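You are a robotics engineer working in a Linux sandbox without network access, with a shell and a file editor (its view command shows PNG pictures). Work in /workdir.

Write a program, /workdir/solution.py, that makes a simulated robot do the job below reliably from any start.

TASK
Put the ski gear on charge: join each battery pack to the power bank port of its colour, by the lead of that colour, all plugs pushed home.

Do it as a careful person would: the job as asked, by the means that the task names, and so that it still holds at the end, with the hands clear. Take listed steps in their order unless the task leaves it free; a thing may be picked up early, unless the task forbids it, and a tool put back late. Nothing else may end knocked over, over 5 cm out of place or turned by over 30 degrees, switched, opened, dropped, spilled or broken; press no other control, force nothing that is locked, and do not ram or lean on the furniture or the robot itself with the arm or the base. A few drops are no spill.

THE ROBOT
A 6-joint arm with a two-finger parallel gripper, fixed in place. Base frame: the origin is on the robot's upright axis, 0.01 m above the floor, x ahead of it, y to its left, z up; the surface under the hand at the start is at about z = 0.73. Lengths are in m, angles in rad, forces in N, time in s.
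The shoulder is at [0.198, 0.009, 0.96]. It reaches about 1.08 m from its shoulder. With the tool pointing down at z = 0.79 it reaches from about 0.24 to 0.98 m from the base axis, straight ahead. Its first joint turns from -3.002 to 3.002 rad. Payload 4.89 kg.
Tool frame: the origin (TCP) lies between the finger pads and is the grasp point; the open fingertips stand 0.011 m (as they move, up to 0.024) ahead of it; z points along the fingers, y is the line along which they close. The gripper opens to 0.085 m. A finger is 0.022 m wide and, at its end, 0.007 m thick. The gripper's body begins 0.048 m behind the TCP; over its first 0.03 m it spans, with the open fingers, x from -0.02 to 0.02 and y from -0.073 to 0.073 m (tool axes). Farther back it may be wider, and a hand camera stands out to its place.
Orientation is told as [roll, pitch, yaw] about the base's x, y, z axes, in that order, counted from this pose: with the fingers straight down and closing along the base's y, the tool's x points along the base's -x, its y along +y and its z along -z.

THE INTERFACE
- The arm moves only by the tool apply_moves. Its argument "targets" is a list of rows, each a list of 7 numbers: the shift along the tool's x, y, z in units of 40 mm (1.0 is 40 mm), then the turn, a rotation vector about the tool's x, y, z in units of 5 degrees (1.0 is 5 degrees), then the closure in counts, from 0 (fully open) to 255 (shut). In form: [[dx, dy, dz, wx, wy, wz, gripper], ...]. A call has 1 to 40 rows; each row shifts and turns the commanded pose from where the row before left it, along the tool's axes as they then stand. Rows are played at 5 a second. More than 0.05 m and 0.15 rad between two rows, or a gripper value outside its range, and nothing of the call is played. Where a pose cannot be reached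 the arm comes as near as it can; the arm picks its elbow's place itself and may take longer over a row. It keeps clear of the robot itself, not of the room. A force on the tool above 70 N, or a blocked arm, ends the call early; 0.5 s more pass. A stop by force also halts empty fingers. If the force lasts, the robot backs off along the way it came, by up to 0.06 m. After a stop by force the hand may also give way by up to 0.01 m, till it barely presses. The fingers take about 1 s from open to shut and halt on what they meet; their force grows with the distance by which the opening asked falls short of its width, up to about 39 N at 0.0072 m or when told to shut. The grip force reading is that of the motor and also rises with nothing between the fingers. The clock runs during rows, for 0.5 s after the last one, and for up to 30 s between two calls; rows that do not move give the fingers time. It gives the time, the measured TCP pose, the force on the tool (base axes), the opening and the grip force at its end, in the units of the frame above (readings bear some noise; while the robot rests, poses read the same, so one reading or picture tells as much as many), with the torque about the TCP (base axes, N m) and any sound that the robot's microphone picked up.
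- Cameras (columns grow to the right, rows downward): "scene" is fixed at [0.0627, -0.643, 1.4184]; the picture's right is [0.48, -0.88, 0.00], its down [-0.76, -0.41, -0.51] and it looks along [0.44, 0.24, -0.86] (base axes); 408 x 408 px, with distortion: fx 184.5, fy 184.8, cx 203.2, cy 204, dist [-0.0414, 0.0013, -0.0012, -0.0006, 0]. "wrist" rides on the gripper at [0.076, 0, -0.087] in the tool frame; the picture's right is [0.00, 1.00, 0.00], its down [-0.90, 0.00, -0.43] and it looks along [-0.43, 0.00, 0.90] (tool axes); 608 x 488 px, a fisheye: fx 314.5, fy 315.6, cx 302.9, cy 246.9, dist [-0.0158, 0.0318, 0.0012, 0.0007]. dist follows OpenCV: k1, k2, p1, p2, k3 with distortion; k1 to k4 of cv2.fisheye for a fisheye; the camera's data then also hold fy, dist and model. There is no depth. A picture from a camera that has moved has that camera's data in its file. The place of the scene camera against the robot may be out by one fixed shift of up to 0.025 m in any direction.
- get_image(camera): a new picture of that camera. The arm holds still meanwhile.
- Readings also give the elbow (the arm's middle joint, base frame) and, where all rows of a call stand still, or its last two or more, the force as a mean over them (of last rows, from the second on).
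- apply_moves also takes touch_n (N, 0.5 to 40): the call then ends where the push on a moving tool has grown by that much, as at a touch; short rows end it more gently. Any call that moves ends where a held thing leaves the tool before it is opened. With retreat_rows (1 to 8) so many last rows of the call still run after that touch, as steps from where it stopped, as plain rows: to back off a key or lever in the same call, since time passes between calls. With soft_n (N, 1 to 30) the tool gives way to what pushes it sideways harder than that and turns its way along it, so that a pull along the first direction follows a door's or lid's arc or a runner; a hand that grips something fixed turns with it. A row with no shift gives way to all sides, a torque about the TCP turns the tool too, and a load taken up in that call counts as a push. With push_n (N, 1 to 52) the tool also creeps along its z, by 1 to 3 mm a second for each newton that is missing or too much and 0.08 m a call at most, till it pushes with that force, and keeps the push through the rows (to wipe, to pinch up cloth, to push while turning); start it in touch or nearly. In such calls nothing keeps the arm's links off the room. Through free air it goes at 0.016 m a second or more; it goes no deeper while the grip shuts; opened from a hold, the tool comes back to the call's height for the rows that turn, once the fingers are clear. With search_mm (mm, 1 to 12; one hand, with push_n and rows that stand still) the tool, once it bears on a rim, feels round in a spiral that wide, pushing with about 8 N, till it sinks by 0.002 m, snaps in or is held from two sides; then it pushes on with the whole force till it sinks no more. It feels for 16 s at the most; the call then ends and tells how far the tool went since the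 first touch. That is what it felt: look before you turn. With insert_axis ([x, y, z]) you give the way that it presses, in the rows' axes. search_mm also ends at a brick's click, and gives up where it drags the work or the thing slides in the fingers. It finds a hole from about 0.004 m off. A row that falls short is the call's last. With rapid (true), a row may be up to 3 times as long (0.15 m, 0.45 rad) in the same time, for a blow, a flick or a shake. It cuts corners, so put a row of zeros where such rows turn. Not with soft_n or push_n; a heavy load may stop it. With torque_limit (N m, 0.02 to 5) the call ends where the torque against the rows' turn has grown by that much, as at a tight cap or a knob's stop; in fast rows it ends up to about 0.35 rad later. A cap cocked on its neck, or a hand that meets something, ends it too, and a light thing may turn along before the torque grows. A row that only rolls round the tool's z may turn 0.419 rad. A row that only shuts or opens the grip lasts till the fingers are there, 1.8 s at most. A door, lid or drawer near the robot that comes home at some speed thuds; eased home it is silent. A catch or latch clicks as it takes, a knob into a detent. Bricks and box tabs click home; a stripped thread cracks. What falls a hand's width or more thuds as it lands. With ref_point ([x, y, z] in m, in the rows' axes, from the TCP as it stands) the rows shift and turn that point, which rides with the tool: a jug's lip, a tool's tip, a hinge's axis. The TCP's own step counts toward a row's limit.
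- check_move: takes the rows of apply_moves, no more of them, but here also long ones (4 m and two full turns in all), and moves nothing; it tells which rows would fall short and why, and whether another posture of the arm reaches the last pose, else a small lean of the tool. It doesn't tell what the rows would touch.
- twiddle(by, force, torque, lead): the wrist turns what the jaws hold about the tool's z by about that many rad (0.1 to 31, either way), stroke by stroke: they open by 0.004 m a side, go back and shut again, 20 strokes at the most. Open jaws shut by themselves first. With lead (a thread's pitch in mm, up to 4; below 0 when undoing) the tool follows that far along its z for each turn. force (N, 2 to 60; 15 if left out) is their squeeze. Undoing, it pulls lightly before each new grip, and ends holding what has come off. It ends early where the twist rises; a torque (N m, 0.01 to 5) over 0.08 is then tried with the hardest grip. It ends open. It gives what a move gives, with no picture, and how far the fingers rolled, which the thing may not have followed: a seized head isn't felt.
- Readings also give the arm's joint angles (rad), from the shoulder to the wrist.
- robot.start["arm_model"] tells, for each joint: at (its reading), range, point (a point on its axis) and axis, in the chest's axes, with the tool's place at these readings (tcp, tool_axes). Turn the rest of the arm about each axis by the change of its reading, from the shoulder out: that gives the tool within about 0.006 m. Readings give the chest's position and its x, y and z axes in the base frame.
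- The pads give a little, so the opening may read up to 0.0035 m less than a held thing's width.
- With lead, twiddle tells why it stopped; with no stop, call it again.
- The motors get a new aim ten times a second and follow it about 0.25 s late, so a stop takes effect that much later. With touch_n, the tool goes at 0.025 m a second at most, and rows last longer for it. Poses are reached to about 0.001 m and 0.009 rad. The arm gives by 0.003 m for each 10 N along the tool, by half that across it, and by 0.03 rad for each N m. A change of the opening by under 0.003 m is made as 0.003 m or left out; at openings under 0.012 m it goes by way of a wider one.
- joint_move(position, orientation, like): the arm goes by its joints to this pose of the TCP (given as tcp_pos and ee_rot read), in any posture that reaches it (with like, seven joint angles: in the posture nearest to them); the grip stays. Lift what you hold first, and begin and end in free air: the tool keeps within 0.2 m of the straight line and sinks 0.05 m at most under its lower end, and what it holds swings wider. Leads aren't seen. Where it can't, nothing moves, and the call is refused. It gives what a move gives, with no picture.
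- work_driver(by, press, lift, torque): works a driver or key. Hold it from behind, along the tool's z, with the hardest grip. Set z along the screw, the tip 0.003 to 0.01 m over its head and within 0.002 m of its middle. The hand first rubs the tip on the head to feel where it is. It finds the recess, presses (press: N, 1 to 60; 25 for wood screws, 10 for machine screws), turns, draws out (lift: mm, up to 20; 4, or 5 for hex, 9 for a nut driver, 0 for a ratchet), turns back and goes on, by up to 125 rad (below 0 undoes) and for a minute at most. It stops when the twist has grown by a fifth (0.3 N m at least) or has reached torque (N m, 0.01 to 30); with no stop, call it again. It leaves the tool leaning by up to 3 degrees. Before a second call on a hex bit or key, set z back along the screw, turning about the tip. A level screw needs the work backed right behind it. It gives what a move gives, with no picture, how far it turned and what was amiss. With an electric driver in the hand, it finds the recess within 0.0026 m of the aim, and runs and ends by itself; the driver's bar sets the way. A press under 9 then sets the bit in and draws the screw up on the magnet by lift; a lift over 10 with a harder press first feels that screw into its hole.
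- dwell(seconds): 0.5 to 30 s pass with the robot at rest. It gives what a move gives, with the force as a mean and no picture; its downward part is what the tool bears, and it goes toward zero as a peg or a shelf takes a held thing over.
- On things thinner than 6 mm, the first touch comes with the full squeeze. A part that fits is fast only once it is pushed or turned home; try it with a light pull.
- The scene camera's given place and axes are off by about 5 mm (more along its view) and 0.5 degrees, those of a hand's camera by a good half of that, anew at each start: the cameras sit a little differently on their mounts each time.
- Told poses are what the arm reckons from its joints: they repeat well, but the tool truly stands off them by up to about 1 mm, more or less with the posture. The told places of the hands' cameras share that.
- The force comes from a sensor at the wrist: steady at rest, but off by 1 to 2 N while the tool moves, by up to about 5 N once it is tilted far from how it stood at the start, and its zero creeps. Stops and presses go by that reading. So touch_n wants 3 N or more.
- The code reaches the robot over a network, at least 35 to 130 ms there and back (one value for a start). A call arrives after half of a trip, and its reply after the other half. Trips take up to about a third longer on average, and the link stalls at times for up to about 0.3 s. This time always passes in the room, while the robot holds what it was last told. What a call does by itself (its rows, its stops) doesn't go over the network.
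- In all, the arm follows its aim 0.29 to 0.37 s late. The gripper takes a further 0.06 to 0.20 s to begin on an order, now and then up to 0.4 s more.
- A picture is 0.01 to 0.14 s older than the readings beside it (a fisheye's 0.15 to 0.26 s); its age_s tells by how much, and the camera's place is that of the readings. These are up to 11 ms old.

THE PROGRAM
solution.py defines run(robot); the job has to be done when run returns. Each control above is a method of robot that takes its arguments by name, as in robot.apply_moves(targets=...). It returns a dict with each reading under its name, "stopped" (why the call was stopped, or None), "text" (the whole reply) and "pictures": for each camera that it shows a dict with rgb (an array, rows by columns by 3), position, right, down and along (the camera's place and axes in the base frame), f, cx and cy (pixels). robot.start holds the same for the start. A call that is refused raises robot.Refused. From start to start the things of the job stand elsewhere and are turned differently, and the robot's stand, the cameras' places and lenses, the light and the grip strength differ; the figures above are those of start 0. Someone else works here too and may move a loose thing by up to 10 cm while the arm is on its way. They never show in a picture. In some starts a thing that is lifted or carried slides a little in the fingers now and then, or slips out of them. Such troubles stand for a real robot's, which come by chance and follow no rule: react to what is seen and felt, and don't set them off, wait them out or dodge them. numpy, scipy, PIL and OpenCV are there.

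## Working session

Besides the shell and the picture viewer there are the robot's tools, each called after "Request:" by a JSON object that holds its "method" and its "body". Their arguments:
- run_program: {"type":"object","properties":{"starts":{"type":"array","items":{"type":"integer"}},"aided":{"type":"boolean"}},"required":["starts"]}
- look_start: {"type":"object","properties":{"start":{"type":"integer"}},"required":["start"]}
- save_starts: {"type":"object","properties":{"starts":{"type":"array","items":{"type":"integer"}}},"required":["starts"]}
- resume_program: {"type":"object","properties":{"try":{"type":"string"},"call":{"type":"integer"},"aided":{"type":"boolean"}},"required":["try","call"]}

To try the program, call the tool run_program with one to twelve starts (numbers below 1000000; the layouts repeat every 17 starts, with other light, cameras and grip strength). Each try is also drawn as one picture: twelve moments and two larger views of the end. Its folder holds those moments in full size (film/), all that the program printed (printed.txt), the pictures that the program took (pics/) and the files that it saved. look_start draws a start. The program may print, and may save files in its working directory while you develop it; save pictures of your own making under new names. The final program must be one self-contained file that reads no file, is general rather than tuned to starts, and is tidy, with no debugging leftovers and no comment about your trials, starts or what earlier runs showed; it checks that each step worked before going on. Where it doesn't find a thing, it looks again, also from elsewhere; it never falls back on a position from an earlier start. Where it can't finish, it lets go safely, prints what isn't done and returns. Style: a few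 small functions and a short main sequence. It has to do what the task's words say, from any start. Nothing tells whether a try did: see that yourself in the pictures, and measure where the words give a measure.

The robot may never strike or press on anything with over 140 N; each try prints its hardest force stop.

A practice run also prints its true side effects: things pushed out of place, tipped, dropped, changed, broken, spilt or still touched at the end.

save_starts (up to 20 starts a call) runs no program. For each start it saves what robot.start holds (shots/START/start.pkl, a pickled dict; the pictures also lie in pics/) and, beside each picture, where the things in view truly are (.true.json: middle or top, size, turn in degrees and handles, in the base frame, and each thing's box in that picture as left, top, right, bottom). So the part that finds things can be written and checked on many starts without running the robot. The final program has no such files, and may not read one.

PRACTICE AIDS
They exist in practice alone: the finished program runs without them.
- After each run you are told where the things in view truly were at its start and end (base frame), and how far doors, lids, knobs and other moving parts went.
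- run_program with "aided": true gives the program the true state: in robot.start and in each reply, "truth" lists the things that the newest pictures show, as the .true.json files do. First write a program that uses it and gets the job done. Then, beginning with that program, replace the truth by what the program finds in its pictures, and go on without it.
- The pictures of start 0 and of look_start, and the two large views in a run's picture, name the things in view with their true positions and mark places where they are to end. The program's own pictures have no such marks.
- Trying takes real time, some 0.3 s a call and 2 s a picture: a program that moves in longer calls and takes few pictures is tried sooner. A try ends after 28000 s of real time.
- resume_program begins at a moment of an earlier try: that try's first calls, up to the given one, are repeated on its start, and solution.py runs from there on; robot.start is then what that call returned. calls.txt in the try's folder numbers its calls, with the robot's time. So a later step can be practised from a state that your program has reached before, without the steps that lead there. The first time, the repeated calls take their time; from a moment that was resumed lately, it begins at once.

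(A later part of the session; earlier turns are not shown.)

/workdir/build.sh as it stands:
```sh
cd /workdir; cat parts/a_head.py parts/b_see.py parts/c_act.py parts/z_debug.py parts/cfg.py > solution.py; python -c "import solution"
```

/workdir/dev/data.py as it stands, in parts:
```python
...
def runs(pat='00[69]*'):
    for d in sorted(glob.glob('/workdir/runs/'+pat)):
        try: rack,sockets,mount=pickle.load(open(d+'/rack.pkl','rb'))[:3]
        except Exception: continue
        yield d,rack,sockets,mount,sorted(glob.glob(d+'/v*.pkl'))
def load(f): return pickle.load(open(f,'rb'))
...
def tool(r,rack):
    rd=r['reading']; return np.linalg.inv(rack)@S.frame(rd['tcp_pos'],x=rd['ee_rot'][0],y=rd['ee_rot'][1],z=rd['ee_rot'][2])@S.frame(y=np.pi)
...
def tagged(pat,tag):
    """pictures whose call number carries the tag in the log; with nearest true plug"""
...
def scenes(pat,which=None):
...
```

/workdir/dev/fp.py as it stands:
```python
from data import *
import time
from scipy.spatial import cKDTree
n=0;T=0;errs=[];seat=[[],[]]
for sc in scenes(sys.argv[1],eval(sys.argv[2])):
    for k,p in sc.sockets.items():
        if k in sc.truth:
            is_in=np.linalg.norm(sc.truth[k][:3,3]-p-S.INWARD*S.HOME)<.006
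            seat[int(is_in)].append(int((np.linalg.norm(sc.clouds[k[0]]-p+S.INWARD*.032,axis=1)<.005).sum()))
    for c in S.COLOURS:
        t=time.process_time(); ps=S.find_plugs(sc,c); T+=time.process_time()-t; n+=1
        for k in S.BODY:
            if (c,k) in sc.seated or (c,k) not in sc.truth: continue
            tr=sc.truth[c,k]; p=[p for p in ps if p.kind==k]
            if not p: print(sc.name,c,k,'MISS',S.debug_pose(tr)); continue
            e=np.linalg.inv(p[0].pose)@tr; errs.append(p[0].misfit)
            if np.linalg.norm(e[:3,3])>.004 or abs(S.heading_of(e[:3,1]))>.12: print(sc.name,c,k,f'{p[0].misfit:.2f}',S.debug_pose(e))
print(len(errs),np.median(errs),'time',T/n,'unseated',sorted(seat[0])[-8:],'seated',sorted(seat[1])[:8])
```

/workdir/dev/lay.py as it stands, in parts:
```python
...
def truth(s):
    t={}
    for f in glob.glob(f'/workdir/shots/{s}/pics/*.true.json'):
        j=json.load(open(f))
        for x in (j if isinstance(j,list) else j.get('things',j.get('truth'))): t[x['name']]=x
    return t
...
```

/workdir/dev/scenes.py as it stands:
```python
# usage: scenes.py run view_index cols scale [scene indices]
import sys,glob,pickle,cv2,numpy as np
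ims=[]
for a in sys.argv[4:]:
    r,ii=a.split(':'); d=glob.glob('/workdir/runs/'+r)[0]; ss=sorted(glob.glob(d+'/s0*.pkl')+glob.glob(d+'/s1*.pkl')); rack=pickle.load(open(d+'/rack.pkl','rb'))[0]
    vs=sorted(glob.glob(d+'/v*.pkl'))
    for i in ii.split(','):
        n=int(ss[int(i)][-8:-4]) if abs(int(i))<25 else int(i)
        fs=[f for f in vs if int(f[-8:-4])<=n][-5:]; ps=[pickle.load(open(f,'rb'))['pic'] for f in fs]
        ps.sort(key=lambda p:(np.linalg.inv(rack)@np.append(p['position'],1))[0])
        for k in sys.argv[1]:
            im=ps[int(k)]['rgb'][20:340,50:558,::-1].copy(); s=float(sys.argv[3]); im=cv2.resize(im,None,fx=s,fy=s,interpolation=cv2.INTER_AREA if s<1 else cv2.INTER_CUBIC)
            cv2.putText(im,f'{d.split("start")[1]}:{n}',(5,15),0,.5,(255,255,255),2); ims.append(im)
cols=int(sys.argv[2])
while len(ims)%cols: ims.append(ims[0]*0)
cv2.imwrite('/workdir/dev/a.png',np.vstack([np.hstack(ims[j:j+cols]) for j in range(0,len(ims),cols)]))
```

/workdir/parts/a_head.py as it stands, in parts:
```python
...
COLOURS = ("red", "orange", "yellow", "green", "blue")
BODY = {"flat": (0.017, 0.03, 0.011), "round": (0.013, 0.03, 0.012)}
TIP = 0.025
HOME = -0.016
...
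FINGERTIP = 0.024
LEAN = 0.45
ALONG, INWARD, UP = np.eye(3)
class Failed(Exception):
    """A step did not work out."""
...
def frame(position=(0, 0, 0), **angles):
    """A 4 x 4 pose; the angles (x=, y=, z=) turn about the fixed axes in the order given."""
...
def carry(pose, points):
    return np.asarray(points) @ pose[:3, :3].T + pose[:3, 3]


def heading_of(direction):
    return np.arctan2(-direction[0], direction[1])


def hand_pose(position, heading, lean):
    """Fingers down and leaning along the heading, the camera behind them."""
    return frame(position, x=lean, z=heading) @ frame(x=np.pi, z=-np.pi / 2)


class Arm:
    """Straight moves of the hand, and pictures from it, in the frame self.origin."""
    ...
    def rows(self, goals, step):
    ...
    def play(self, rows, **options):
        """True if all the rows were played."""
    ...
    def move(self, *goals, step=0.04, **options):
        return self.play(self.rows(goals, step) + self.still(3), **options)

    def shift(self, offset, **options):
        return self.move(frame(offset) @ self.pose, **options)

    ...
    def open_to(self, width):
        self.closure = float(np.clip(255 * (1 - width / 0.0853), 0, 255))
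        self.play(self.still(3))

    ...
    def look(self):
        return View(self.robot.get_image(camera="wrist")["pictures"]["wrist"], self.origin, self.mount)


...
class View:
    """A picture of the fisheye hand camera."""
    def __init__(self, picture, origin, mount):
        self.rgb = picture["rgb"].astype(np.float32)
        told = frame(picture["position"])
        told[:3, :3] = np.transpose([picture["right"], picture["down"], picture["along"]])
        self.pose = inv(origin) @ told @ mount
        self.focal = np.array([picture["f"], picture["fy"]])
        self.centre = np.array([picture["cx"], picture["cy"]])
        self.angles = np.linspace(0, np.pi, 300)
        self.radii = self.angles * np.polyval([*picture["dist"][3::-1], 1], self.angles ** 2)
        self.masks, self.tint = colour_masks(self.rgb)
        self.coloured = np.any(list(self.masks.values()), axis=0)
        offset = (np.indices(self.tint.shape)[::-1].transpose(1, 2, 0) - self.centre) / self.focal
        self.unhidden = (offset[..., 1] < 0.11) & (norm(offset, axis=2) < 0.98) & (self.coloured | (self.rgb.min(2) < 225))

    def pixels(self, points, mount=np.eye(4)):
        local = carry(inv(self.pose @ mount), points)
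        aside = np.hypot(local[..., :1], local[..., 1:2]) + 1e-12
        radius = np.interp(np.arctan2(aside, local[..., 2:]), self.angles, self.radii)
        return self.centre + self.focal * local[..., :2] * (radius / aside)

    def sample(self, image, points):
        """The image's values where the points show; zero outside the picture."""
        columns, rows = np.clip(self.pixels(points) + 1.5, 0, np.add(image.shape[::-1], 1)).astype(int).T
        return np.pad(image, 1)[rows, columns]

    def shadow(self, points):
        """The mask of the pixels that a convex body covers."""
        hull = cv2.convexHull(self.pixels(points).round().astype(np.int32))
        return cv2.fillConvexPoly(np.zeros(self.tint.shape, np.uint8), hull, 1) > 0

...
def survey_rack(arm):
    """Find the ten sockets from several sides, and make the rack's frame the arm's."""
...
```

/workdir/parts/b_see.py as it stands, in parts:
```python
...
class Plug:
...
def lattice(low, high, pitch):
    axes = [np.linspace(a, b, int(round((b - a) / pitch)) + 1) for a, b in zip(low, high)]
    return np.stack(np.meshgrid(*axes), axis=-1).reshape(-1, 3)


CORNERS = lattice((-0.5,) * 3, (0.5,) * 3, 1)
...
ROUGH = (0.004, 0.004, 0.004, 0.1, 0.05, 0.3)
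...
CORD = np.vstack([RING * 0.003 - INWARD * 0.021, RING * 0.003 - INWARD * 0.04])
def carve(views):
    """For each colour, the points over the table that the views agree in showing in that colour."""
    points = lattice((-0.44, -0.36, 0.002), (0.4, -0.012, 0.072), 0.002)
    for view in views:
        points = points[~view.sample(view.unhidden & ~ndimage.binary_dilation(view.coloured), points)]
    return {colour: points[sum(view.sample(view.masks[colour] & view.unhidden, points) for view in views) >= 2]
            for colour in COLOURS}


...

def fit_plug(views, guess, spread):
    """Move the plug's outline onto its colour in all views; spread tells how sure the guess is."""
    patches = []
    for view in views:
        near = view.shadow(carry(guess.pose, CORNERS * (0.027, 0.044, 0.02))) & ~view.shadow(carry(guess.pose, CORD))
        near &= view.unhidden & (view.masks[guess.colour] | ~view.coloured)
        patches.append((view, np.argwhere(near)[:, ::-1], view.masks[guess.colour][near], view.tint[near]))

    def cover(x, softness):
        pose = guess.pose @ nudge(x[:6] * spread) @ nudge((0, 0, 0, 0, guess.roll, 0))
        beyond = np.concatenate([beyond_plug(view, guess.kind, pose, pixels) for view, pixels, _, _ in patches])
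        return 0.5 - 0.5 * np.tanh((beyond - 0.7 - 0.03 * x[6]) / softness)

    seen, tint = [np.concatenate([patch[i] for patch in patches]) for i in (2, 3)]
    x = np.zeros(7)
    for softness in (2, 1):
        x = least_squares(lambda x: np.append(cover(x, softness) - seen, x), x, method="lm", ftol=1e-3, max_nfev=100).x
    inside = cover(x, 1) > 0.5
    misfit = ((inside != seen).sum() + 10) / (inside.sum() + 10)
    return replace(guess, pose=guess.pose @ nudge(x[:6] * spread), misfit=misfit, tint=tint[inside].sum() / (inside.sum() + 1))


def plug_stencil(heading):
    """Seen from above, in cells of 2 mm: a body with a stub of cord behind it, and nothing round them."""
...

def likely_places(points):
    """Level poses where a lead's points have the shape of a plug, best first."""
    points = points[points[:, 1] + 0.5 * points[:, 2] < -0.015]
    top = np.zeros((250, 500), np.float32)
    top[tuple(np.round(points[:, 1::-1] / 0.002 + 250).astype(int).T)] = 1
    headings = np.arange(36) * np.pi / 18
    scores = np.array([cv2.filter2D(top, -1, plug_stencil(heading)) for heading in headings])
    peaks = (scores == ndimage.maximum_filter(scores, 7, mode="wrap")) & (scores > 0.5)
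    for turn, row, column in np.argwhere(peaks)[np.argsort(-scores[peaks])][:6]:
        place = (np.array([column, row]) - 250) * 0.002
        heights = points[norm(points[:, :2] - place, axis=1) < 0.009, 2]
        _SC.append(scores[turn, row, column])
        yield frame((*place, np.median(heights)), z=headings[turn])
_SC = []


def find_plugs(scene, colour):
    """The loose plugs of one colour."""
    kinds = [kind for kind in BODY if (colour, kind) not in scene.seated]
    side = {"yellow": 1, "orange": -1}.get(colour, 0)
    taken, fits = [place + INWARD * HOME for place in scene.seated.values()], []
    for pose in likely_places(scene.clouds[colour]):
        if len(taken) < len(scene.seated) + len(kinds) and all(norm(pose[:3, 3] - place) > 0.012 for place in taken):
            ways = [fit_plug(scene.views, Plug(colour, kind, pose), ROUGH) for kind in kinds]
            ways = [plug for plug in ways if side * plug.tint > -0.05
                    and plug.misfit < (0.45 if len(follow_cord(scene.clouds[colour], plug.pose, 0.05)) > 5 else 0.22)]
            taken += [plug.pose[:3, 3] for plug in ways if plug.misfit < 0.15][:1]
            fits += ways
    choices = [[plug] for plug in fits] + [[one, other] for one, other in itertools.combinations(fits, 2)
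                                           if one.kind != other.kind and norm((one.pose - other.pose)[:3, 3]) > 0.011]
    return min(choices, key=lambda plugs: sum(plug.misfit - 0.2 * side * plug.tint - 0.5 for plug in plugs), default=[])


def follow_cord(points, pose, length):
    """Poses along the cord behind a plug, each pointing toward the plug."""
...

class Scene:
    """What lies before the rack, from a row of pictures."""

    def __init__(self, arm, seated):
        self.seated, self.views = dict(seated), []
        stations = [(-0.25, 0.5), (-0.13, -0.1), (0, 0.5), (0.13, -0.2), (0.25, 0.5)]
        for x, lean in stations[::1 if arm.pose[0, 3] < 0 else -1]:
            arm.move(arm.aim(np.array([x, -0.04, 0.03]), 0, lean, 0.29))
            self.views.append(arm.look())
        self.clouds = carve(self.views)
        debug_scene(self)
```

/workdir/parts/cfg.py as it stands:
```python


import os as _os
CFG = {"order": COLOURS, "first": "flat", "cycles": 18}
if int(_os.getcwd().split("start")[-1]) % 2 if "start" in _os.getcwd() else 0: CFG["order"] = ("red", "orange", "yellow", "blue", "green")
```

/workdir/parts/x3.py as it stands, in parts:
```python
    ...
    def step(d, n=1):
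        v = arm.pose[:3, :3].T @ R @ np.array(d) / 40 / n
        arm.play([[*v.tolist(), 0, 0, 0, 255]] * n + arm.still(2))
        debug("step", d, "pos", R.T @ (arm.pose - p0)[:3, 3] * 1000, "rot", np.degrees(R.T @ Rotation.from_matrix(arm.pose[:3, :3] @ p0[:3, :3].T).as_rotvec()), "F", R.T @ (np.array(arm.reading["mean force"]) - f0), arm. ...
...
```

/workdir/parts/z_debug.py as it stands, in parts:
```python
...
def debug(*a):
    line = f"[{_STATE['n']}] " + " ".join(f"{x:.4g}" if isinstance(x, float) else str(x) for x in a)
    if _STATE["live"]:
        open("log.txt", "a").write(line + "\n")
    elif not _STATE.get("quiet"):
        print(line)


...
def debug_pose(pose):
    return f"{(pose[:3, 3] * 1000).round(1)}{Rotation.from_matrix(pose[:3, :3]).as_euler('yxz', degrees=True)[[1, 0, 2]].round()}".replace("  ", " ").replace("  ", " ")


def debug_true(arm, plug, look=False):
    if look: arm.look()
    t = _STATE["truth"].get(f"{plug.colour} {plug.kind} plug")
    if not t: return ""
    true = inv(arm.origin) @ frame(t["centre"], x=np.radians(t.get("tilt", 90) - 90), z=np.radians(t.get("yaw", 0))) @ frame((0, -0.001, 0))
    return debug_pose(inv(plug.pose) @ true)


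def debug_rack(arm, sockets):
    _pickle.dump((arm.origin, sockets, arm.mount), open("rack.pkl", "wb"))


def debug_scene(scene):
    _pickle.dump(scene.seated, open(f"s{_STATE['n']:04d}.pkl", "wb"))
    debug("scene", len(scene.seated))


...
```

```bash
cd /workdir/dev && cat > tp.py <<'EOF'
from data import *
ims=[]
for r,n,c in eval(sys.argv[1]):
  for sc in scenes(r,[n]):
    ctr=np.mean([t[:3,3] for k,t in sc.truth.items() if k[0]==c and k not in sc.seated],0); im=np.zeros((250,250,3),np.uint8)
    P=lambda p:np.int32((np.asarray(p)[...,:2]-ctr[:2])*2500+125)
    for p in P(sc.clouds[c]):
        if (p>2).all() and (p<247).all(): im[p[1]-2:p[1]+3,p[0]-2:p[0]+3]=min(int(im[p[1],p[0],0])+22,255)
    S._SC.clear()
    for pose in S.likely_places(sc.clouds[c]):
        cv2.arrowedLine(im,tuple(P(pose[:3,3])),tuple(P(S.carry(pose,(0,.015,0)))),(0,0,255),2)
        print(sc.name,f'{S._SC[-1]:.2f}',S.debug_pose(pose),[f'{S.fit_plug(sc.views,S.Plug(c,k,pose),S.ROUGH).misfit:.2f}' for k in S.BODY])
    for k,t in sc.truth.items():
        if k[0]==c: cv2.arrowedLine(im,tuple(P(t[:3,3])),tuple(P(S.carry(t,(0,.015,0)))),(0,255,0),1)
    ims.append(im)
cv2.imwrite('a.png',np.hstack(ims))
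EOF
python tp.py "[('012_start6',476,'blue'),('012_start7',272,'yellow'),('012_start1',481,'green'),('012_start3',473,'green')]"
```

```text
012_start6:476 0.86 [132. -80. 10.][ 0. 0. 10.] ['0.44', '0.67']
012_start6:476 0.85 [146. -68. 10.][ 0. 0. 20.] ['0.35', '0.55']
012_start6:476 0.69 [-414. -166. 6.][ 0. 0. -0.] ['0.25', '0.42']
012_start6:476 0.69 [-358. -184. 52.][ 0. 0. -140.] ['0.34', '0.52']
012_start6:476 0.67 [-358. -192. 52.][ 0. 0. -70.] ['0.43', '0.64']
012_start6:476 0.63 [148. -72. 10.][ 0. 0. -170.] ['0.36', '0.61']
012_start7:272 0.84 [ 30. -140. 8.][ 0. 0. -0.] ['0.54', '0.71']
012_start7:272 0.79 [ 46. -128. 8.][ 0. 0. 10.] ['0.53', '0.64']
012_start7:272 0.65 [ 30. -144. 8.][ 0. 0. -170.] ['0.61', '0.77']
012_start7:272 0.62 [ 48. -130. 8.][ 0. 0. 180.] ['0.50', '0.69']
012_start7:272 0.62 [ 40. -136. 10.][ 0. 0. -110.] ['0.63', '0.86']
012_start7:272 0.62 [ 38. -134. 10.][ 0. 0. 80.] ['0.60', '0.86']
012_start1:481 0.84 [ 212. -122. 10.][ 0. 0. -60.] ['0.23', '0.44']
012_start1:481 0.75 [ 206. -148. 10.][ 0. 0. -40.] ['0.47', '0.62']
012_start1:481 0.65 [ 206. -146. 12.][ 0. 0. 140.] ['0.55', '0.70']
012_start1:481 0.63 [ 210. -124. 10.][ 0. 0. 110.] ['0.32', '0.51']
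012_start1:481 0.62 [ 218. -126. 8.][ 0. 0. -10.] ['0.31', '0.46']
012_start1:481 0.62 [ 210. -136. 10.][ 0. 0. -140.] ['0.50', '0.66']
012_start3:473 0.86 [ 314. -240. 20.][ 0. 0. -110.] ['1.12', '1.28']
012_start3:473 0.85 [ 270. -122. 8.][ 0. 0. 20.] ['0.42', '0.53']
012_start3:473 0.78 [ 316. -238. 16.][ 0. 0. -150.] ['1.71', '0.74']
012_start3:473 0.72 [ 284. -174. 18.][ 0. 0. -170.] ['1.11', '0.85']
012_start3:473 0.67 [ 294. -200. 20.][ 0. 0. 30.] ['0.83', '0.79']
012_start3:473 0.66 [ 252. -136. 14.][ 0. 0. -0.] ['0.35', '0.52']
```

View /workdir/dev/a.png

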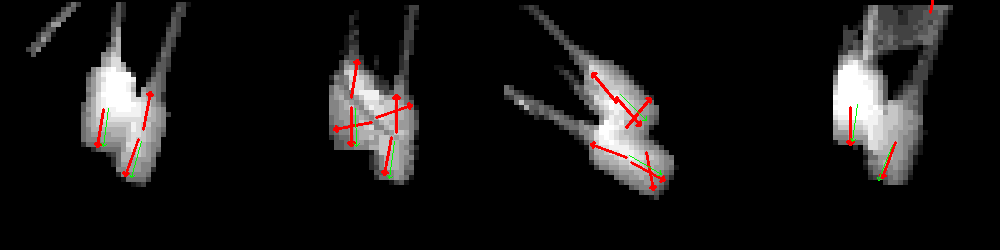

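```bash
cd /workdir && python - <<'EOF'
s=open('parts/b_see.py').read()
s=s.replace('''def fit_plug(views, guess, spread):
    """Move the plug's outline onto its colour in all views; spread tells how sure the guess is."""''','''def fit_plug(views, guess, spread, rivals=()):
    """Move the plug's outline onto its colour in all views, leaving out the rivals; spread tells how sure the guess is."""''')
s=s.replace('''        near = view.shadow(carry(guess.pose, CORNERS * (0.027, 0.044, 0.02))) & ~view.shadow(carry(guess.pose, CORD))
''','''        near = view.shadow(carry(guess.pose, CORNERS * (0.027, 0.044, 0.02)))
        for part in [carry(guess.pose, CORD)] + [carry(pose, CORNERS * (0.019, 0.035, 0.014)) for pose in rivals]:
            near &= ~view.shadow(part)
''')
a=s.index('def likely_places'); b=s.index('    choices = ')
s=s[:a]+'''def likely_places(points):
    """Level poses where a lead's points have the shape of a plug, best first."""
    points = points[points[:, 1] + 0.5 * points[:, 2] < -0.015]
    top = np.zeros((250, 500), np.float32)
    top[tuple(np.round(points[:, 1::-1] / 0.002 + 250).astype(int).T)] = 1
    headings = np.arange(36) * np.pi / 18
    scores = np.array([cv2.filter2D(top, -1, plug_stencil(heading)) for heading in headings])
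    peaks, poses = (scores == ndimage.maximum_filter(scores, 7, mode="wrap")) & (scores > 0.55), []
    for turn, row, column in np.argwhere(peaks)[np.argsort(-scores[peaks])][:7]:
        place = (np.array([column, row]) - 250) * 0.002
        heights = points[norm(points[:, :2] - place, axis=1) < 0.012, 2]
        poses.append(frame((*place, np.median(heights) - 0.002), z=headings[turn]))
    return poses


def find_plugs(scene, colour):
    """The loose plugs of one colour."""
    kinds = [kind for kind in BODY if (colour, kind) not in scene.seated]
    side = {"yellow": 1, "orange": -1}.get(colour, 0)
    poses = [pose for pose in likely_places(scene.clouds[colour])
             if all(apart(pose, frame(place + INWARD * HOME)) > 0.02 for place in scene.seated.values())]
    fits, sure = [], []
    for pose in poses:
        if len(sure) < len(kinds) and all(apart(pose, plug.pose) > 0.012 for plug in sure):
            rivals = [other for other in poses if 0.013 < apart(pose, other) < 0.04][:1]
            ways = [fit_plug(scene.views, Plug(colour, kind, pose), ROUGH, rivals) for kind in kinds]
            ways = [plug for plug in ways if side * plug.tint > -0.05
                    and plug.misfit < (0.45 if len(follow_cord(scene.clouds[colour], plug.pose, 0.05)) > 5 else 0.2)]
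            sure += [plug for plug in ways if plug.misfit < 0.15][:1]
            fits += ways
'''+s[b:]
s=s.replace("norm((one.pose - other.pose)[:3, 3]) > 0.011","apart(one.pose, other.pose) > 0.011")
open('parts/b_see.py','w').write(s)
s=open('parts/a_head.py').read()
s=s.replace('''def heading_of(''','''def apart(one, other):
    return norm((one - other)[:3, 3])


def heading_of(''')
open('parts/a_head.py','w').write(s)
EOF
sh build.sh; cd dev; (OMP_NUM_THREADS=1 python fp.py '012_start[0-3]' '[0,2,5,9,11,13,-1]' & OMP_NUM_THREADS=1 python fp.py '012_start[4-7]' '[0,2,5,9,11,13,-1]'; wait)
cat > ih.py <<'EOF'
from data import *
from dataclasses import replace
pit=lambda P:np.degrees(np.arcsin(P[2,1]))
last=None
for name,v,T,p in tagged(sys.argv[1],'held'):
    g=S.Plug(p.colour,p.kind,T@np.linalg.inv(S.PLUG_GRIP))
    v.unhidden[:],v.coloured[:]=True,False
    v.unhidden[:int(v.pixels(g.pose[:3,3])[1])]=False
    bs=[S.fit_plug([v],replace(g,kind=k,roll=r),(0.002,0,0.003,0,0,0)) for k,r in ([('flat',0),('round',np.pi/4)] if p.kind=='flat' else [('round',0)])]
    b=bs[0]
    e=np.linalg.inv(g.pose)@b.pose; t=np.linalg.inv(g.pose)@p.pose
    if name.split(':')[0]!=last: print('\n',name.split(':')[0],end=': '); last=name.split(':')[0]
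    print(f'{p.colour[0]}{p.kind[0]} m'+'/'.join(f'{b.misfit*100:.0f}' for b in bs)+f' z{e[2,3]*1000:.1f} ({t[2,3]*1000:.1f},{pit(t):.0f})',end='; ')
EOF
python ih.py '012*'
```

```text
012_start5:102 orange flat MISS [-261.5 -80.6 4. ][ 0. 0. -28.]
012_start6:187 orange round 0.12 [1.6 1.1 0.4][-3. 3. 90.]
012_start7:101 orange round MISS [-200.6 -45.4 6.5][ 0. 0. -3.]
012_start7:172 orange round 0.15 [1.6 1.1 0.3][ -3. 5. 140.]
150 0.08827018052370166 time 0.5612515554615394 unseated [0, 0, 0, 0, 0, 0, 0, 0] seated [52, 54, 54, 54, 54, 55, 56, 57]
012_start3:407 green flat 0.35 [-1.3 0.7 -4. ][-13. -1. 1.]
012_start3:407 green round 0.41 [ 2.6 3.6 -2. ][-20. -4. 20.]
141 0.07773664727657324 time 0.5426620812785711 unseated [0, 0, 0, 0, 0, 0, 0, 0] seated [53, 59, 59, 59, 59, 60, 60, 60]

 012_start0: rf m4/29 z-0.2 (0.2,0); rr m7 z-0.3 (0.6,0); of m8/35 z-0.5 (-0.3,0); or m9 z-0.6 (1.2,-28); yf m4/29 z-0.5 (0.4,1); yr m6 z-1.3 (0.0,-1); gf m4/29 z-0.4 (0.5,0); gr m7 z-0.9 (-0.6,0); bf m15/40 z-0.1 (0.4,0); bf m14/40 z-0.4 (0.2,-0); br m16 z-0.5 (-0.8,0); 
 012_start1: rf m4/24 z0.7 (-1.6,0); rr m6 z1.2 (-1.5,0); of m5/30 z-0.0 (-1.8,-1); or m5 z1.3 (-1.3,0); yf m4/27 z0.4 (-2.0,0); yf m4/27 z0.3 (-1.7,0); yf m5/29 z0.1 (-2.1,-0); yf m5/27 z0.2 (-1.2,0); yr m6 z-0.4 (-2.4,0); bf m16/40 z0.2 (-2.2,0); br m14 z-0.3 (-2.0,0); 
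 012_start2: rf m5/30 z0.4 (-0.4,-0); rr m6 z1.2 (0.7,0); of m10/36 z0.3 (-0.9,0); or m8 z0.6 (-0.6,-13); yf m9/35 z-0.1 (-0.6,0); yf m98/131 z-1.3 (-0.8,-3); yf m7/32 z0.0 (-0.9,0); yf m125/176 z-9.2 (-1.4,-23); gf m5/30 z-0.1 (-0.9,1); gf m5/31 z-0.1 (-0.8,1); gf m5/30 z0.2 (-0.6,1); gf m6/30 z0.3 (-0.4,0); gr m5 z0.4 (-0.2,-0); bf m13/29 z1.2 (-1.3,0); bf m11/36 z2.0 (1.2,18); bf m7/18 z2.2 (1.7,18); bf m6/33 z-0.1 (-1.1,0); br m5 z1.0 (0.4,-1); 
 012_start3: rf m5/28 z-0.1 (-1.4,0); rr m6 z0.6 (-0.3,-1); of m10/37 z-1.9 (-2.1,-3); or m8 z0.3 (-0.5,-1); yf m6/30 z0.0 (-0.8,0); yr m8 z0.3 (-0.3,-1); bf m14/39 z0.2 (-0.5,0); br m11 z0.9 (-0.6,0); 
 012_start4: rf m5/27 z0.3 (0.1,0); rr m5 z0.9 (2.1,1); of m7/29 z0.2 (0.2,0); of m144/94 z-12.7 (-2.7,-26); of m79/140 z-11.6 (-3.0,-40); of m8/33 z-0.2 (1.0,-2); of m71/88 z-10.4 (-0.5,-39); of m35/83 z-9.7 (-0.5,-35); yf m5/29 z-0.7 (-0.4,0); yr m7 z0.1 (0.6,0); gf m5/29 z0.2 (0.3,0); gr m8 z0.7 (0.4,-1); bf m8/30 z0.4 (0.3,-0); 
 012_start5: rf m4/29 z0.7 (-1.0,-1); rr m5 z2.1 (-1.1,-1); of m8/34 z0.3 (-0.9,0); or m8 z0.7 (-1.0,-1); yf m6/30 z0.9 (-0.7,0); yr m5 z-0.3 (-2.2,0); bf m12/36 z1.2 (-0.6,0); br m15 z-1.5 (-3.4,0); gf m5/27 z1.0 (-1.2,0); 
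 012_start6: rf m4/27 z0.0 (-1.1,0); rr m6 z0.3 (0.6,-1); rr m5 z0.1 (0.5,-1); of m5/30 z-0.2 (-0.8,0); or m8 z0.6 (0.4,-14); yf m3/28 z-0.2 (-0.7,0); yf m4/26 z-0.9 (-0.5,-1); yf m3/28 z-1.3 (-0.6,-1); yf m4/25 z0.7 (-0.6,0); yf m5/30 z-1.0 (-0.2,-2); yf m3/30 z-2.1 (-1.5,-2); gf m5/27 z0.0 (-0.5,-2); gr m7 z-0.1 (-0.6,0); 
 012_start7: rf m5/29 z0.2 (-0.1,0); rr m5 z1.0 (-0.1,-0); of m8/32 z-0.5 (-0.9,0); or m10 z1.0 (0.4,-14); bf m10/35 z0.1 (-0.8,0); br m10 z-0.4 (-1.5,0); gf m6/29 z-0.1 (-1.2,0); gr m6 z-0.5 (-0.0,0); 
```

```bash
cd /workdir/dev && sed -i "s/    S._SC.clear()//; s/f'{S._SC\[-1\]:.2f}',//" tp.py && python tp.py "[('012_start5',102,'orange'),('012_start7',101,'orange')]"
```

```text
012_start5:102 [-220. -104. 8.][ 0. 0. -30.] ['0.21', '0.10']
012_start5:102 [-270. -216. 20.][ 0. 0. -50.] ['0.83', '0.79']
012_start5:102 [-350. -74. 62.][ 0. 0. -110.] ['0.45', '0.51']
012_start5:102 [-266. -208. 20.][ 0. 0. 160.] ['1.36', '0.88']
012_start5:102 [-394. -60. 14.][ 0. 0. 80.] ['0.55', '0.65']
012_start5:102 [-298. -160. 14.][ 0. 0. 160.] ['1.08', '0.79']
012_start5:102 [-318. -198. 14.][ 0. 0. -30.] ['1.29', '0.78']
012_start7:101 [ -2. -92. 6.][ 0. 0. -10.] ['0.26', '0.06']
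012_start7:101 [-48. -82. 6.][ 0. 0. -10.] ['0.06', '0.07']
012_start7:101 [-248. -44. 8.][ 0. 0. -0.] ['0.14', '0.23']
012_start7:101 [-46. -84. 6.][ 0. 0. 170.] ['0.07', '0.08']
012_start7:101 [ -2. -96. 6.][ 0. 0. 160.] ['0.31', '0.14']
012_start7:101 [-192. -48. 18.][ 0. 0. -140.] ['0.24', '0.23']
012_start7:101 [-242. -38. 8.][ 0. 0. 50.] ['0.13', '0.28']
```

View /workdir/dev/a.png

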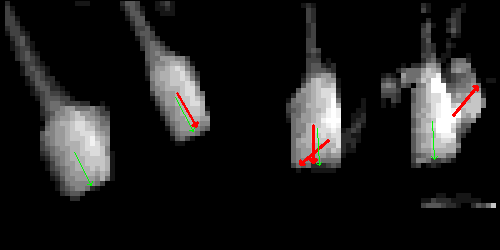

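```bash
cd /workdir && python - <<'EOF'
s=open('parts/a_head.py').read()
s=s.replace('''        offset = (np.indices(self.tint.shape)[::-1].transpose(1, 2, 0) - self.centre) / self.focal
        self.unhidden = (offset[..., 1] < 0.11) & (norm(offset, axis=2) < 0.98) & (self.coloured | (self.rgb.min(2) < 225))''',
'''        right, down = (np.indices(self.tint.shape)[::-1] - self.centre[:, None, None]) / self.focal[:, None, None]
        beside_hand = down < 0.11 + 0.7 * np.maximum(abs(right) - 0.26, 0)
        self.unhidden = beside_hand & (np.hypot(right, down) < 0.98) & (self.coloured | (self.rgb.min(2) < 225))''')
open('parts/a_head.py','w').write(s)
EOF
sh build.sh; cd dev; cat > cov.py <<'EOF'
from data import *
d,rack,sockets,mount,fs=next(runs('012_start0'))
r=load(d+'/v0030.pkl'); v=S.View(r['pic'],rack,np.eye(4)); cam=np.linalg.inv(tool(r,rack))@v.pose
im0=v.rgb[...,::-1].astype(np.uint8).copy(); im0[~v.unhidden]//=2; im0[~v.unhidden,0]+=90
def aim(t,h,l,dist):
    p=S.hand_pose((0,0,0),h,l); return S.frame(t-S.carry(p@cam,(0,0,dist)))@p
ims=[]
for st in ([(-0.25,-.04,0.5),(-0.13,-.04,-0.1),(0,-.04,0.5),(0.13,-.04,-0.2),(0.25,-.04,0.5)],
           [(-0.3,-.06,0.0),(-0.2,-.06,0.5),(-0.1,-.06,-0.2),(0,-.06,0.5),(0.1,-.06,-0.3),(0.18,-.06,0.4),(0.27,-.06,-0.2)],
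           [(-0.3,-.07,0.0),(-0.19,-.07,0.5),(-0.08,-.06,-0.2),(0.04,-.07,0.5),(0.15,-.07,0.2),(0.26,-.06,-0.2)]):
  row=[]
  for z in (.005,.045):
    pts=S.lattice((-.4,-.34,z),(.4,0,z),.002); n=0
    for x,y,l in st:
        v.pose=aim(np.array([x,y,.03]),0,l,.29)@cam; n=n+v.sample(v.unhidden,pts)
    im=np.uint8([(0,0,0),(0,0,120),(0,0,255),(0,200,255),(0,255,0),(255,200,0),(255,0,0),(255,0,255)])[n.reshape(171,401)].copy()
    for y in (-.032,-.16,-.27): im[int((y+.34)*500)]=255
    im[:,200-125]=im[:,200+125]=255; row.append(im)
  ims.append(np.hstack(row))
ims=np.vstack(ims)
cv2.imwrite('a.png',np.hstack([ims,cv2.resize(im0[:,100:508],(429,513))]))
EOF
python cov.py
```

```text
(no output)
```

View /workdir/dev/a.png

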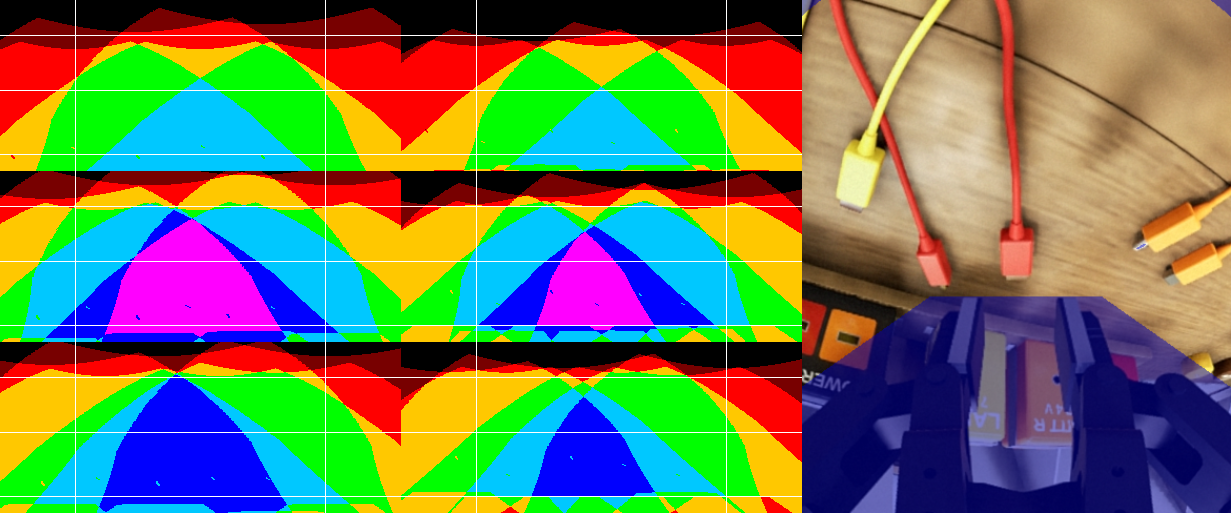

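```bash
cd /workdir && cp -r parts parts_012 && python - <<'EOF'
s=open('parts/b_see.py').read()
s=s.replace('for view in views) >= 2]','for view in views) >= 3]').replace('[:7]:','[:12]:')
s=s.replace('''    for view in views:
        near = view.shadow''','''    for view in sorted(views, key=lambda view: apart(view.pose, guess.pose))[:5]:
        near = view.shadow''')
a=s.index('class Scene')
s=s[:a]+'''class Scene:
    """What lies before the rack, and which sockets hold a plug, from a row of pictures."""

    def __init__(self, arm, sockets):
        stations = [(-0.3, 0), (-0.2, 0.5), (-0.1, -0.2), (0, 0.5), (0.1, -0.3), (0.18, 0.35), (0.27, -0.2)]
        arm.closure, self.views = 200.0, []
        for x, lean in stations[::1 if arm.pose[0, 3] < 0 else -1]:
            arm.move(arm.aim(np.array([x, -0.06, 0.03]), 0, lean, 0.29))
            self.views.append(arm.look())
        self.clouds = carve(self.views)
        self.seated = {(colour, kind): place for (colour, kind), place in sockets.items()
                       if (norm(self.clouds[colour] - place + INWARD * 0.03, axis=1) < 0.005).sum() > 35}
        debug_scene(self)
'''
open('parts/b_see.py','w').write(s)
open('parts/c_act.py','w').write('''

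# ---- Room for the hand

PLUG_GRIP = hand_pose((0, -0.0095, 0.0205), 0, LEAN)
CORD_GRIP = hand_pose((0, -0.002, FINGERTIP - 0.002), 0, 0.1)
HOLDS = (("flat", 0), ("round", 0), ("round", np.pi / 4), ("round", np.pi / 2))
FREE = 50


def within(points, low, high):
    return np.all((points > low) & (points < high), axis=-1)


def alike(one, other):
    return one == other or {one, other} == {"yellow", "orange"}


def level(pose):
    """The pose without its roll or a slight pitch, and not under the table."""
    x, y, z = pose[:3, 3]
    return frame((x, y, max(z, 0.0055)), x=np.arcsin(pose[2, 1]) * (abs(pose[2, 1]) > 0.05), z=heading_of(pose[:3, 1]))


def backed(hand, distance):
    return hand @ frame(-UP * distance)


def obstacles(scene, colour, pose, size):
    """The points of the leads, but for those of one colour in a box, and the points of all that does not give way."""
    loose = np.vstack([cloud[~(within(carry(inv(pose), cloud), -size / 2, size / 2) & alike(colour, other))]
                       for other, cloud in scene.clouds.items()])
    loose = loose[loose[:, 1] + 0.5 * loose[:, 2] < -0.015]
    stiff = [lattice((-0.3, 0, 0), (0.3, 0, 0.1), 0.005), lattice((-0.3, -0.008, 0), (0.3, -0.008, 0.015), 0.005)]
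    for socket in scene.seated.values():
        stiff += [socket + lattice((-0.008, -0.04, -0.006), (0.008, 0, 0.006), 0.004),
                  loose[norm(loose - socket + INWARD * 0.04, axis=1) < 0.03]]
    return loose, np.vstack(stiff)


def crowding(hand, opening, loose, stiff):
    """How much is in the way of a hand that comes down along its fingers."""
    def count(points, boxes):
        local = carry(inv(hand), points)
        local[:, 1] = abs(local[:, 1]) - opening / 2
        return sum(within(local, low, high).sum() for low, high in boxes)

    mouth = [((-0.012, -1, -1), (0.012, 0.007, 0.04)), ((-0.026, -1, -1), (0, -0.005, 0.04))]
    rest = [((-0.014, -1, -1), (0.014, 0.016, 0.02)), ((-0.02, -1, -1), (0.02, 0.045, -0.017)), ((0, -1, -1), (0.1, 0.025, -0.065))]
    return count(loose, mouth) + 5 * count(stiff, mouth + rest)


def plug_crowding(scene, plug):
    others = obstacles(scene, plug.colour, plug.pose, np.add(BODY[plug.kind], (0.009, 0.022, 0.022)))
    return crowding(level(plug.pose) @ PLUG_GRIP, BODY[plug.kind][0] + 0.01, *others)


def free_place(scene, plug, wish):
    """A place near the wished one with room round it, within the reach of the plug's lead."""
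    others = obstacles(scene, plug.colour, plug.pose @ frame(-INWARD * 0.06), np.array([0.026, 0.17, 0.03]))
    ends = [place - INWARD * 0.04 for (colour, _), place in scene.seated.items() if colour == plug.colour]

    def cost(place):
        strain = sum(max(norm(place - INWARD * 0.045 - end) - 0.23, 0) for end in ends)
        return crowding(frame(place) @ PLUG_GRIP, 0.04, *others) + 10000 * strain + 2000 * norm(place - wish)

    place = min(wish + lattice((-0.08, -0.02, 0), (0.08, 0.04, 0), 0.01), key=cost)
    return frame(place), cost(place)


def pinch_place(scene, plug, place):
    """The hand's poses that draw a plug to a place by its cord without sweeping through other cords."""
    raised = np.vstack([cloud[cloud[:, 2] > 0.016] for cloud in scene.clouds.values()])
    raised, options = cKDTree(raised[:, :2]), []
    for number, pose in list(enumerate(follow_cord(scene.clouds[plug.colour], plug.pose, 0.15)))[3:]:
        goal = place @ frame(-INWARD * (0.023 + 0.005 * number))
        swept = raised.query_ball_point(np.linspace(pose[:2, 3], goal[:2, 3], 12)[3:], 0.015, return_length=True).max()
        near = crowding(pose @ CORD_GRIP, 0.014, *obstacles(scene, plug.colour, pose, np.array([0.012, 0.06, 0.024])))
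        options.append((near + 3 * swept + 2 * number, pose @ CORD_GRIP, goal @ CORD_GRIP))
    debug("cord", [int(option[0]) for option in options])
    if not options:
        raise Failed("the cord is hidden")
    return min(options, key=lambda option: option[0])[1:]


# ---- Handling

def come_over(arm, hand, opening):
    arm.closure = 255 * (1 - opening / 0.0853)
    if not arm.move(frame(UP * 0.03) @ backed(hand, 0.09), backed(hand, 0.06)):
        raise Failed("the hand cannot get there")


def let_go(arm):
    """Open and lift; where a cord has caught on a finger, go down again and give it slack."""
    arm.open_to(max(arm.reading["gripper_width"], 0.006) + 0.007)
    for _ in range(4):
        low = arm.pose
        if arm.move(backed(low, 0.03), frame(UP * 0.05) @ backed(low, 0.06), step=0.005, touch_n=6) or not arm.reading["stopped"]:
            return
        pull = arm.force * (1, 1, 0) + INWARD
        debug("FAILED snag", arm.force)
        arm.move(frame(UP * 0.003) @ low, step=0.005, touch_n=12)
        arm.shift(0.02 * pull / norm(pull), step=0.005, touch_n=6)


def pick_plug(arm, plug):
    """Grip a plug by its sides."""
    come_over(arm, level(plug.pose) @ PLUG_GRIP, BODY[plug.kind][0] + 0.01)
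    again = fit_plug([arm.look()], plug, (0.002, 0.002, 0.0005, 0.02, 0.02, 0.1))
    debug("hover", again.misfit, (inv(plug.pose) @ again.pose)[:3, 3] * 1000)
    if again.misfit > max(0.3, plug.misfit + 0.15):
        raise Failed("the plug is no longer there")
    moved = apart(again.pose, plug.pose) > 0.0025 or abs(again.pose[:3, 1] @ plug.pose[:3, 0]) > 0.06
    hand = level(again.pose if moved else plug.pose) @ PLUG_GRIP
    if arm.move(backed(hand, 0.005), step=0.005, touch_n=4):
        arm.move(hand, step=0.001, touch_n=4)
    debug("down", (inv(hand) @ arm.pose)[:3, 3] * 1000, bool(arm.reading["stopped"]), arm.force)
    if apart(hand, arm.pose) > 0.004:
        raise Failed("something is under the fingers")
    if arm.reading["stopped"]:
        arm.shift(UP * 0.001)
    arm.open_to(0)
    debug("grip", arm.reading["gripper_width"], plug.kind)


def lay_down(arm, place):
    hand = place @ PLUG_GRIP
    arm.move(backed(hand, max(arm.pose[2, 3] - hand[2, 3], 0.02)), step=0.01)
    arm.move(backed(hand, 0.002), step=0.005, touch_n=4)


def draw_plug(arm, scene, plug, place):
    """Take a hemmed-in plug by its cord and draw it to a place."""
    hand, goal = pinch_place(scene, plug, place)
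    come_over(arm, hand, 0.014)
    if arm.move(backed(hand, 0.006), step=0.005, touch_n=4):
        arm.shift(-UP * 0.012, step=0.001, touch_n=3)
    arm.shift(UP * 0.001)
    arm.open_to(0)
    debug("pinched", arm.reading["gripper_width"], arm.pose[:3, 3] * 1000)
    arm.shift(UP * 0.008, step=0.005)
    if not arm.move(frame(UP * 0.006) @ goal, step=0.005, touch_n=4):
        back = (hand - arm.pose)[:3, 3] * (1, 1, 0)
        arm.shift(back * 0.02 / max(norm(back), 0.02), step=0.005)


def shift_plug(arm, scene, plug, place):
    debug("shift", plug.colour, plug.kind, debug_pose(plug.pose), "to", place[:2, 3] * 1000, "crowd", plug_crowding(scene, plug))
    if plug_crowding(scene, plug) > FREE:
        draw_plug(arm, scene, plug, place)
    else:
        pick_plug(arm, plug)
        arm.move(backed(arm.pose, 0.02), step=0.01)
        lay_down(arm, place)


def check_held(arm, plug):
    """The plug with its pose in the hand. Only its front half shows against a clear ground."""
    view, width, meant = arm.look(), arm.reading["gripper_width"], arm.pose @ inv(PLUG_GRIP)
    view.unhidden[:], view.coloured[:] = True, False
    view.unhidden[:int(view.pixels(meant[:3, 3])[1])] = False
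    ways = [fit_plug([view], Plug(plug.colour, kind, meant, roll), (0.002, 0, 0.003, 0, 0, 0)) for kind, roll in HOLDS
            if kind == plug.kind and abs(BODY[kind][0] * np.cos(roll) + BODY[kind][2] * np.sin(roll) - width) < 0.0008]
    if not ways:
        raise Failed("the plug is not in the fingers")
    seen = min(ways, key=lambda way: way.misfit)
    x, _, z = (inv(meant) @ seen.pose)[:3, 3]
    debug("held", seen.misfit, debug_pose(inv(meant) @ seen.pose), "true", debug_true(arm, seen))
    if seen.misfit > 0.25 or abs(z) > 0.0025:
        raise Failed("the plug sits askew")
    return replace(seen, pose=inv(PLUG_GRIP) @ frame((x, 0, z / 2)))


def relax(arm, idle):
    """Give way till the hand neither pushes nor pulls."""
    for _ in range(3):
        load = arm.force - idle
        if norm(load) > 2:
            arm.shift(load * (0.00012, 0.00027, 0.00018) - UP * load[1] * 0.00003, step=0.004)


def push_home(arm):
    """Push in short steps, giving way sideways, till the plug has snapped in and goes no deeper."""
    heard, idle, friction = len(arm.sounds), arm.force, 0
    start = arm.pose[1, 3]
    for _ in range(16):
        x, y, z = arm.force - idle
        debug("   push", (arm.pose[1, 3] - start) * 1000, arm.force - idle, arm.sounds[heard:], arm.reading["torque"] @ arm.origin[:3, :3])
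        if "snap" not in arm.sounds[heard:]:
            friction = -y
        if -y > min(max(friction + 8, 20), 36):
            break
        arm.play(arm.rows([frame((x * 0.00012, 0.002, z * 0.0002 - 0.0001)) @ arm.pose], 0.0011))
    relax(arm, idle)
    return "snap" in arm.sounds[heard:]


def insert(arm, plug, socket):
    before = frame((socket[0] - 0.05 * np.sign(socket[0]) * (plug.kind == "round"), -0.1, 0.06), x=-0.25)

    def hand(*offset):
        return frame(socket - INWARD * TIP + offset) @ inv(held.pose)

    for rise in (0, 0.0012, -0.0012):
        arm.move(before @ PLUG_GRIP, step=0.012)
        held = check_held(arm, plug)
        arm.move(hand(0, -0.025, 0.022), hand(0, -0.007, 0.02), hand(0, -0.005, rise), hand(0, -0.002, rise), step=0.008)
        debug("before", debug_true(arm, Plug(held.colour, held.kind, frame(socket - INWARD * TIP)), True), arm.force)
        if push_home(arm):
            debug("after", debug_true(arm, Plug(held.colour, held.kind, frame(socket + INWARD * HOME)), True), arm.force)
            return
        arm.move(hand(0, -0.008, 0), hand(0, -0.012, 0.022), step=0.005)
    raise Failed("the plug did not go in")


def plug_in(arm, plug, socket):
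    pick_plug(arm, plug)
    arm.move(backed(arm.pose, 0.06), step=0.01)
    try:
        insert(arm, plug, socket)
    except Failed:
        if arm.reading["gripper_width"] > 0.002:
            lay_down(arm, level(plug.pose))
        raise


def attempt(step, arm, *arguments):
    try:
        step(arm, *arguments)
    except Failed as failure:
        debug("FAILED", failure)
    let_go(arm)


# ---- The job

def lay_out(arm, sockets):
    """Lay the leads side by side, farther from the rack than the joined ones will reach."""
    lanes = {}
    for _ in range(7):
        scene = Scene(arm, sockets)
        plugs = [plug for colour in COLOURS for plug in find_plugs(scene, colour)]
        order = sorted(COLOURS, key=lambda colour: np.mean([plug.pose[0, 3] for plug in plugs if plug.colour == colour] or 0))
        lanes = lanes or dict(zip(order, np.linspace(-0.21, 0.19, len(order))))
        moves = []
        for plug in plugs:
            wish = np.array([lanes[plug.colour] + (0.023 if plug.kind == "round" else -0.023), -0.165, 0.006])
            if norm(plug.pose[:3, 3] - wish) > 0.025 or plug.pose[1, 1] < 0.8:
                place, cost = free_place(scene, plug, wish)
                moves.append((cost + 3 * plug_crowding(scene, plug), plug, place))
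        debug("astray", len(plugs), [(plug.colour[0] + plug.kind[0], int(cost)) for cost, plug, _ in moves])
        if not moves:
            return
        done = {}
        for cost, plug, place in sorted(moves, key=lambda move: move[0]):
            if not done or cost < 3 * FREE and plug.colour not in done and all(apart(place, other) > 0.035 for other in done.values()):
                done[plug.colour] = place
                attempt(shift_plug, arm, scene, plug, place)


def run(robot):
    arm = Arm(robot)
    sockets = survey_rack(arm)
    debug_rack(arm, sockets)
    lay_out(arm, sockets)
    tries = dict.fromkeys(COLOURS, 0)
    for _ in range(CFG["cycles"]):
        scene = Scene(arm, sockets)
        todo = [colour for colour in COLOURS if tries[colour] < 5 and any((colour, kind) not in scene.seated for kind in BODY)]
        if not todo:
            break
        colour = max(todo, key=lambda colour: abs(sockets[colour, "round"][0]))
        tries[colour] += 1
        plugs = find_plugs(scene, colour)
        for plug in plugs:
            debug("==", colour, plug.kind, plug.misfit, debug_pose(plug.pose), "crowd", plug_crowding(scene, plug), "true", debug_true(arm, plug))
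        if not plugs:
            debug("FAILED none found", colour)
            tries[colour] += 5
            continue
        plug = min(plugs, key=lambda plug: plug.kind[0] != CFG["first"][COLOURS.index(colour)])
        if plug_crowding(scene, plug) > FREE:
            place, _ = free_place(scene, plug, np.array([plug.pose[0, 3], -0.165, 0.006]))
            attempt(shift_plug, arm, scene, plug, place)
        else:
            attempt(plug_in, arm, plug, sockets[colour, plug.kind])
    print("seated", len(scene.seated))
''')
open('parts/cfg.py','w').write('''

import os as _os
CFG = {"first": "ffrrr", "cycles": 15}
if int(_os.getcwd().split("start")[-1]) % 2 if "start" in _os.getcwd() else 0: CFG["first"] = "frrff"
''')
s=open('dev/data.py').read().replace('[-5:]','[-7:]'); open('dev/data.py','w').write(s)
s=open('dev/scenes.py').read().replace('[-5:]','[-7:]').replace('[20:340,50:558,::-1]','[20:320,30:578,::-1]'); open('dev/scenes.py','w').write(s)
EOF
sh build.sh; cd dev; cat > t.py <<'EOF'
from data import *
import time
for sc in scenes('012_start0',[192]):
    sc.views=sc.views[-5:]; sc.clouds=S.carve(sc.views)
    for p in S.find_plugs(sc,'yellow'):
        t=time.time(); pl,c=S.free_place(sc,p,np.array([p.pose[0,3],-.165,.006])); print(S.debug_pose(p.pose),S.plug_crowding(sc,p),S.debug_pose(pl),c,time.time()-t); S.pinch_place(sc,p,pl); print(time.time()-t)
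EOF
python t.py
```

```text
[-115.9 -31.6 7.5][ -2. 0. -18.] 110 [-105.9 -175.  6. ][ 0. 0. -0.] 28.284271247461906 0.13523030281066895
[0] cord [306, 400, 383, 436, 476, 443, 506, 493, 412, 486, 488, 403, 338, 245, 107, 171, 194, 201, 177, 138, 78, 70, 51, 52, 54, 56]
0.2248227596282959
[ 12. -99.6 6.4][ -1. -1. -41.] 0 [ 12. -165. 6.][ 0. 0. -0.] 0.0 0.1316986083984375
[0] cord [6, 8, 10, 12, 14, 16, 18, 20, 22, 24, 26, 28, 30, 32, 34, 36, 38, 40, 42, 44, 46, 48, 50, 52, 54, 56]
0.22312378883361816
```

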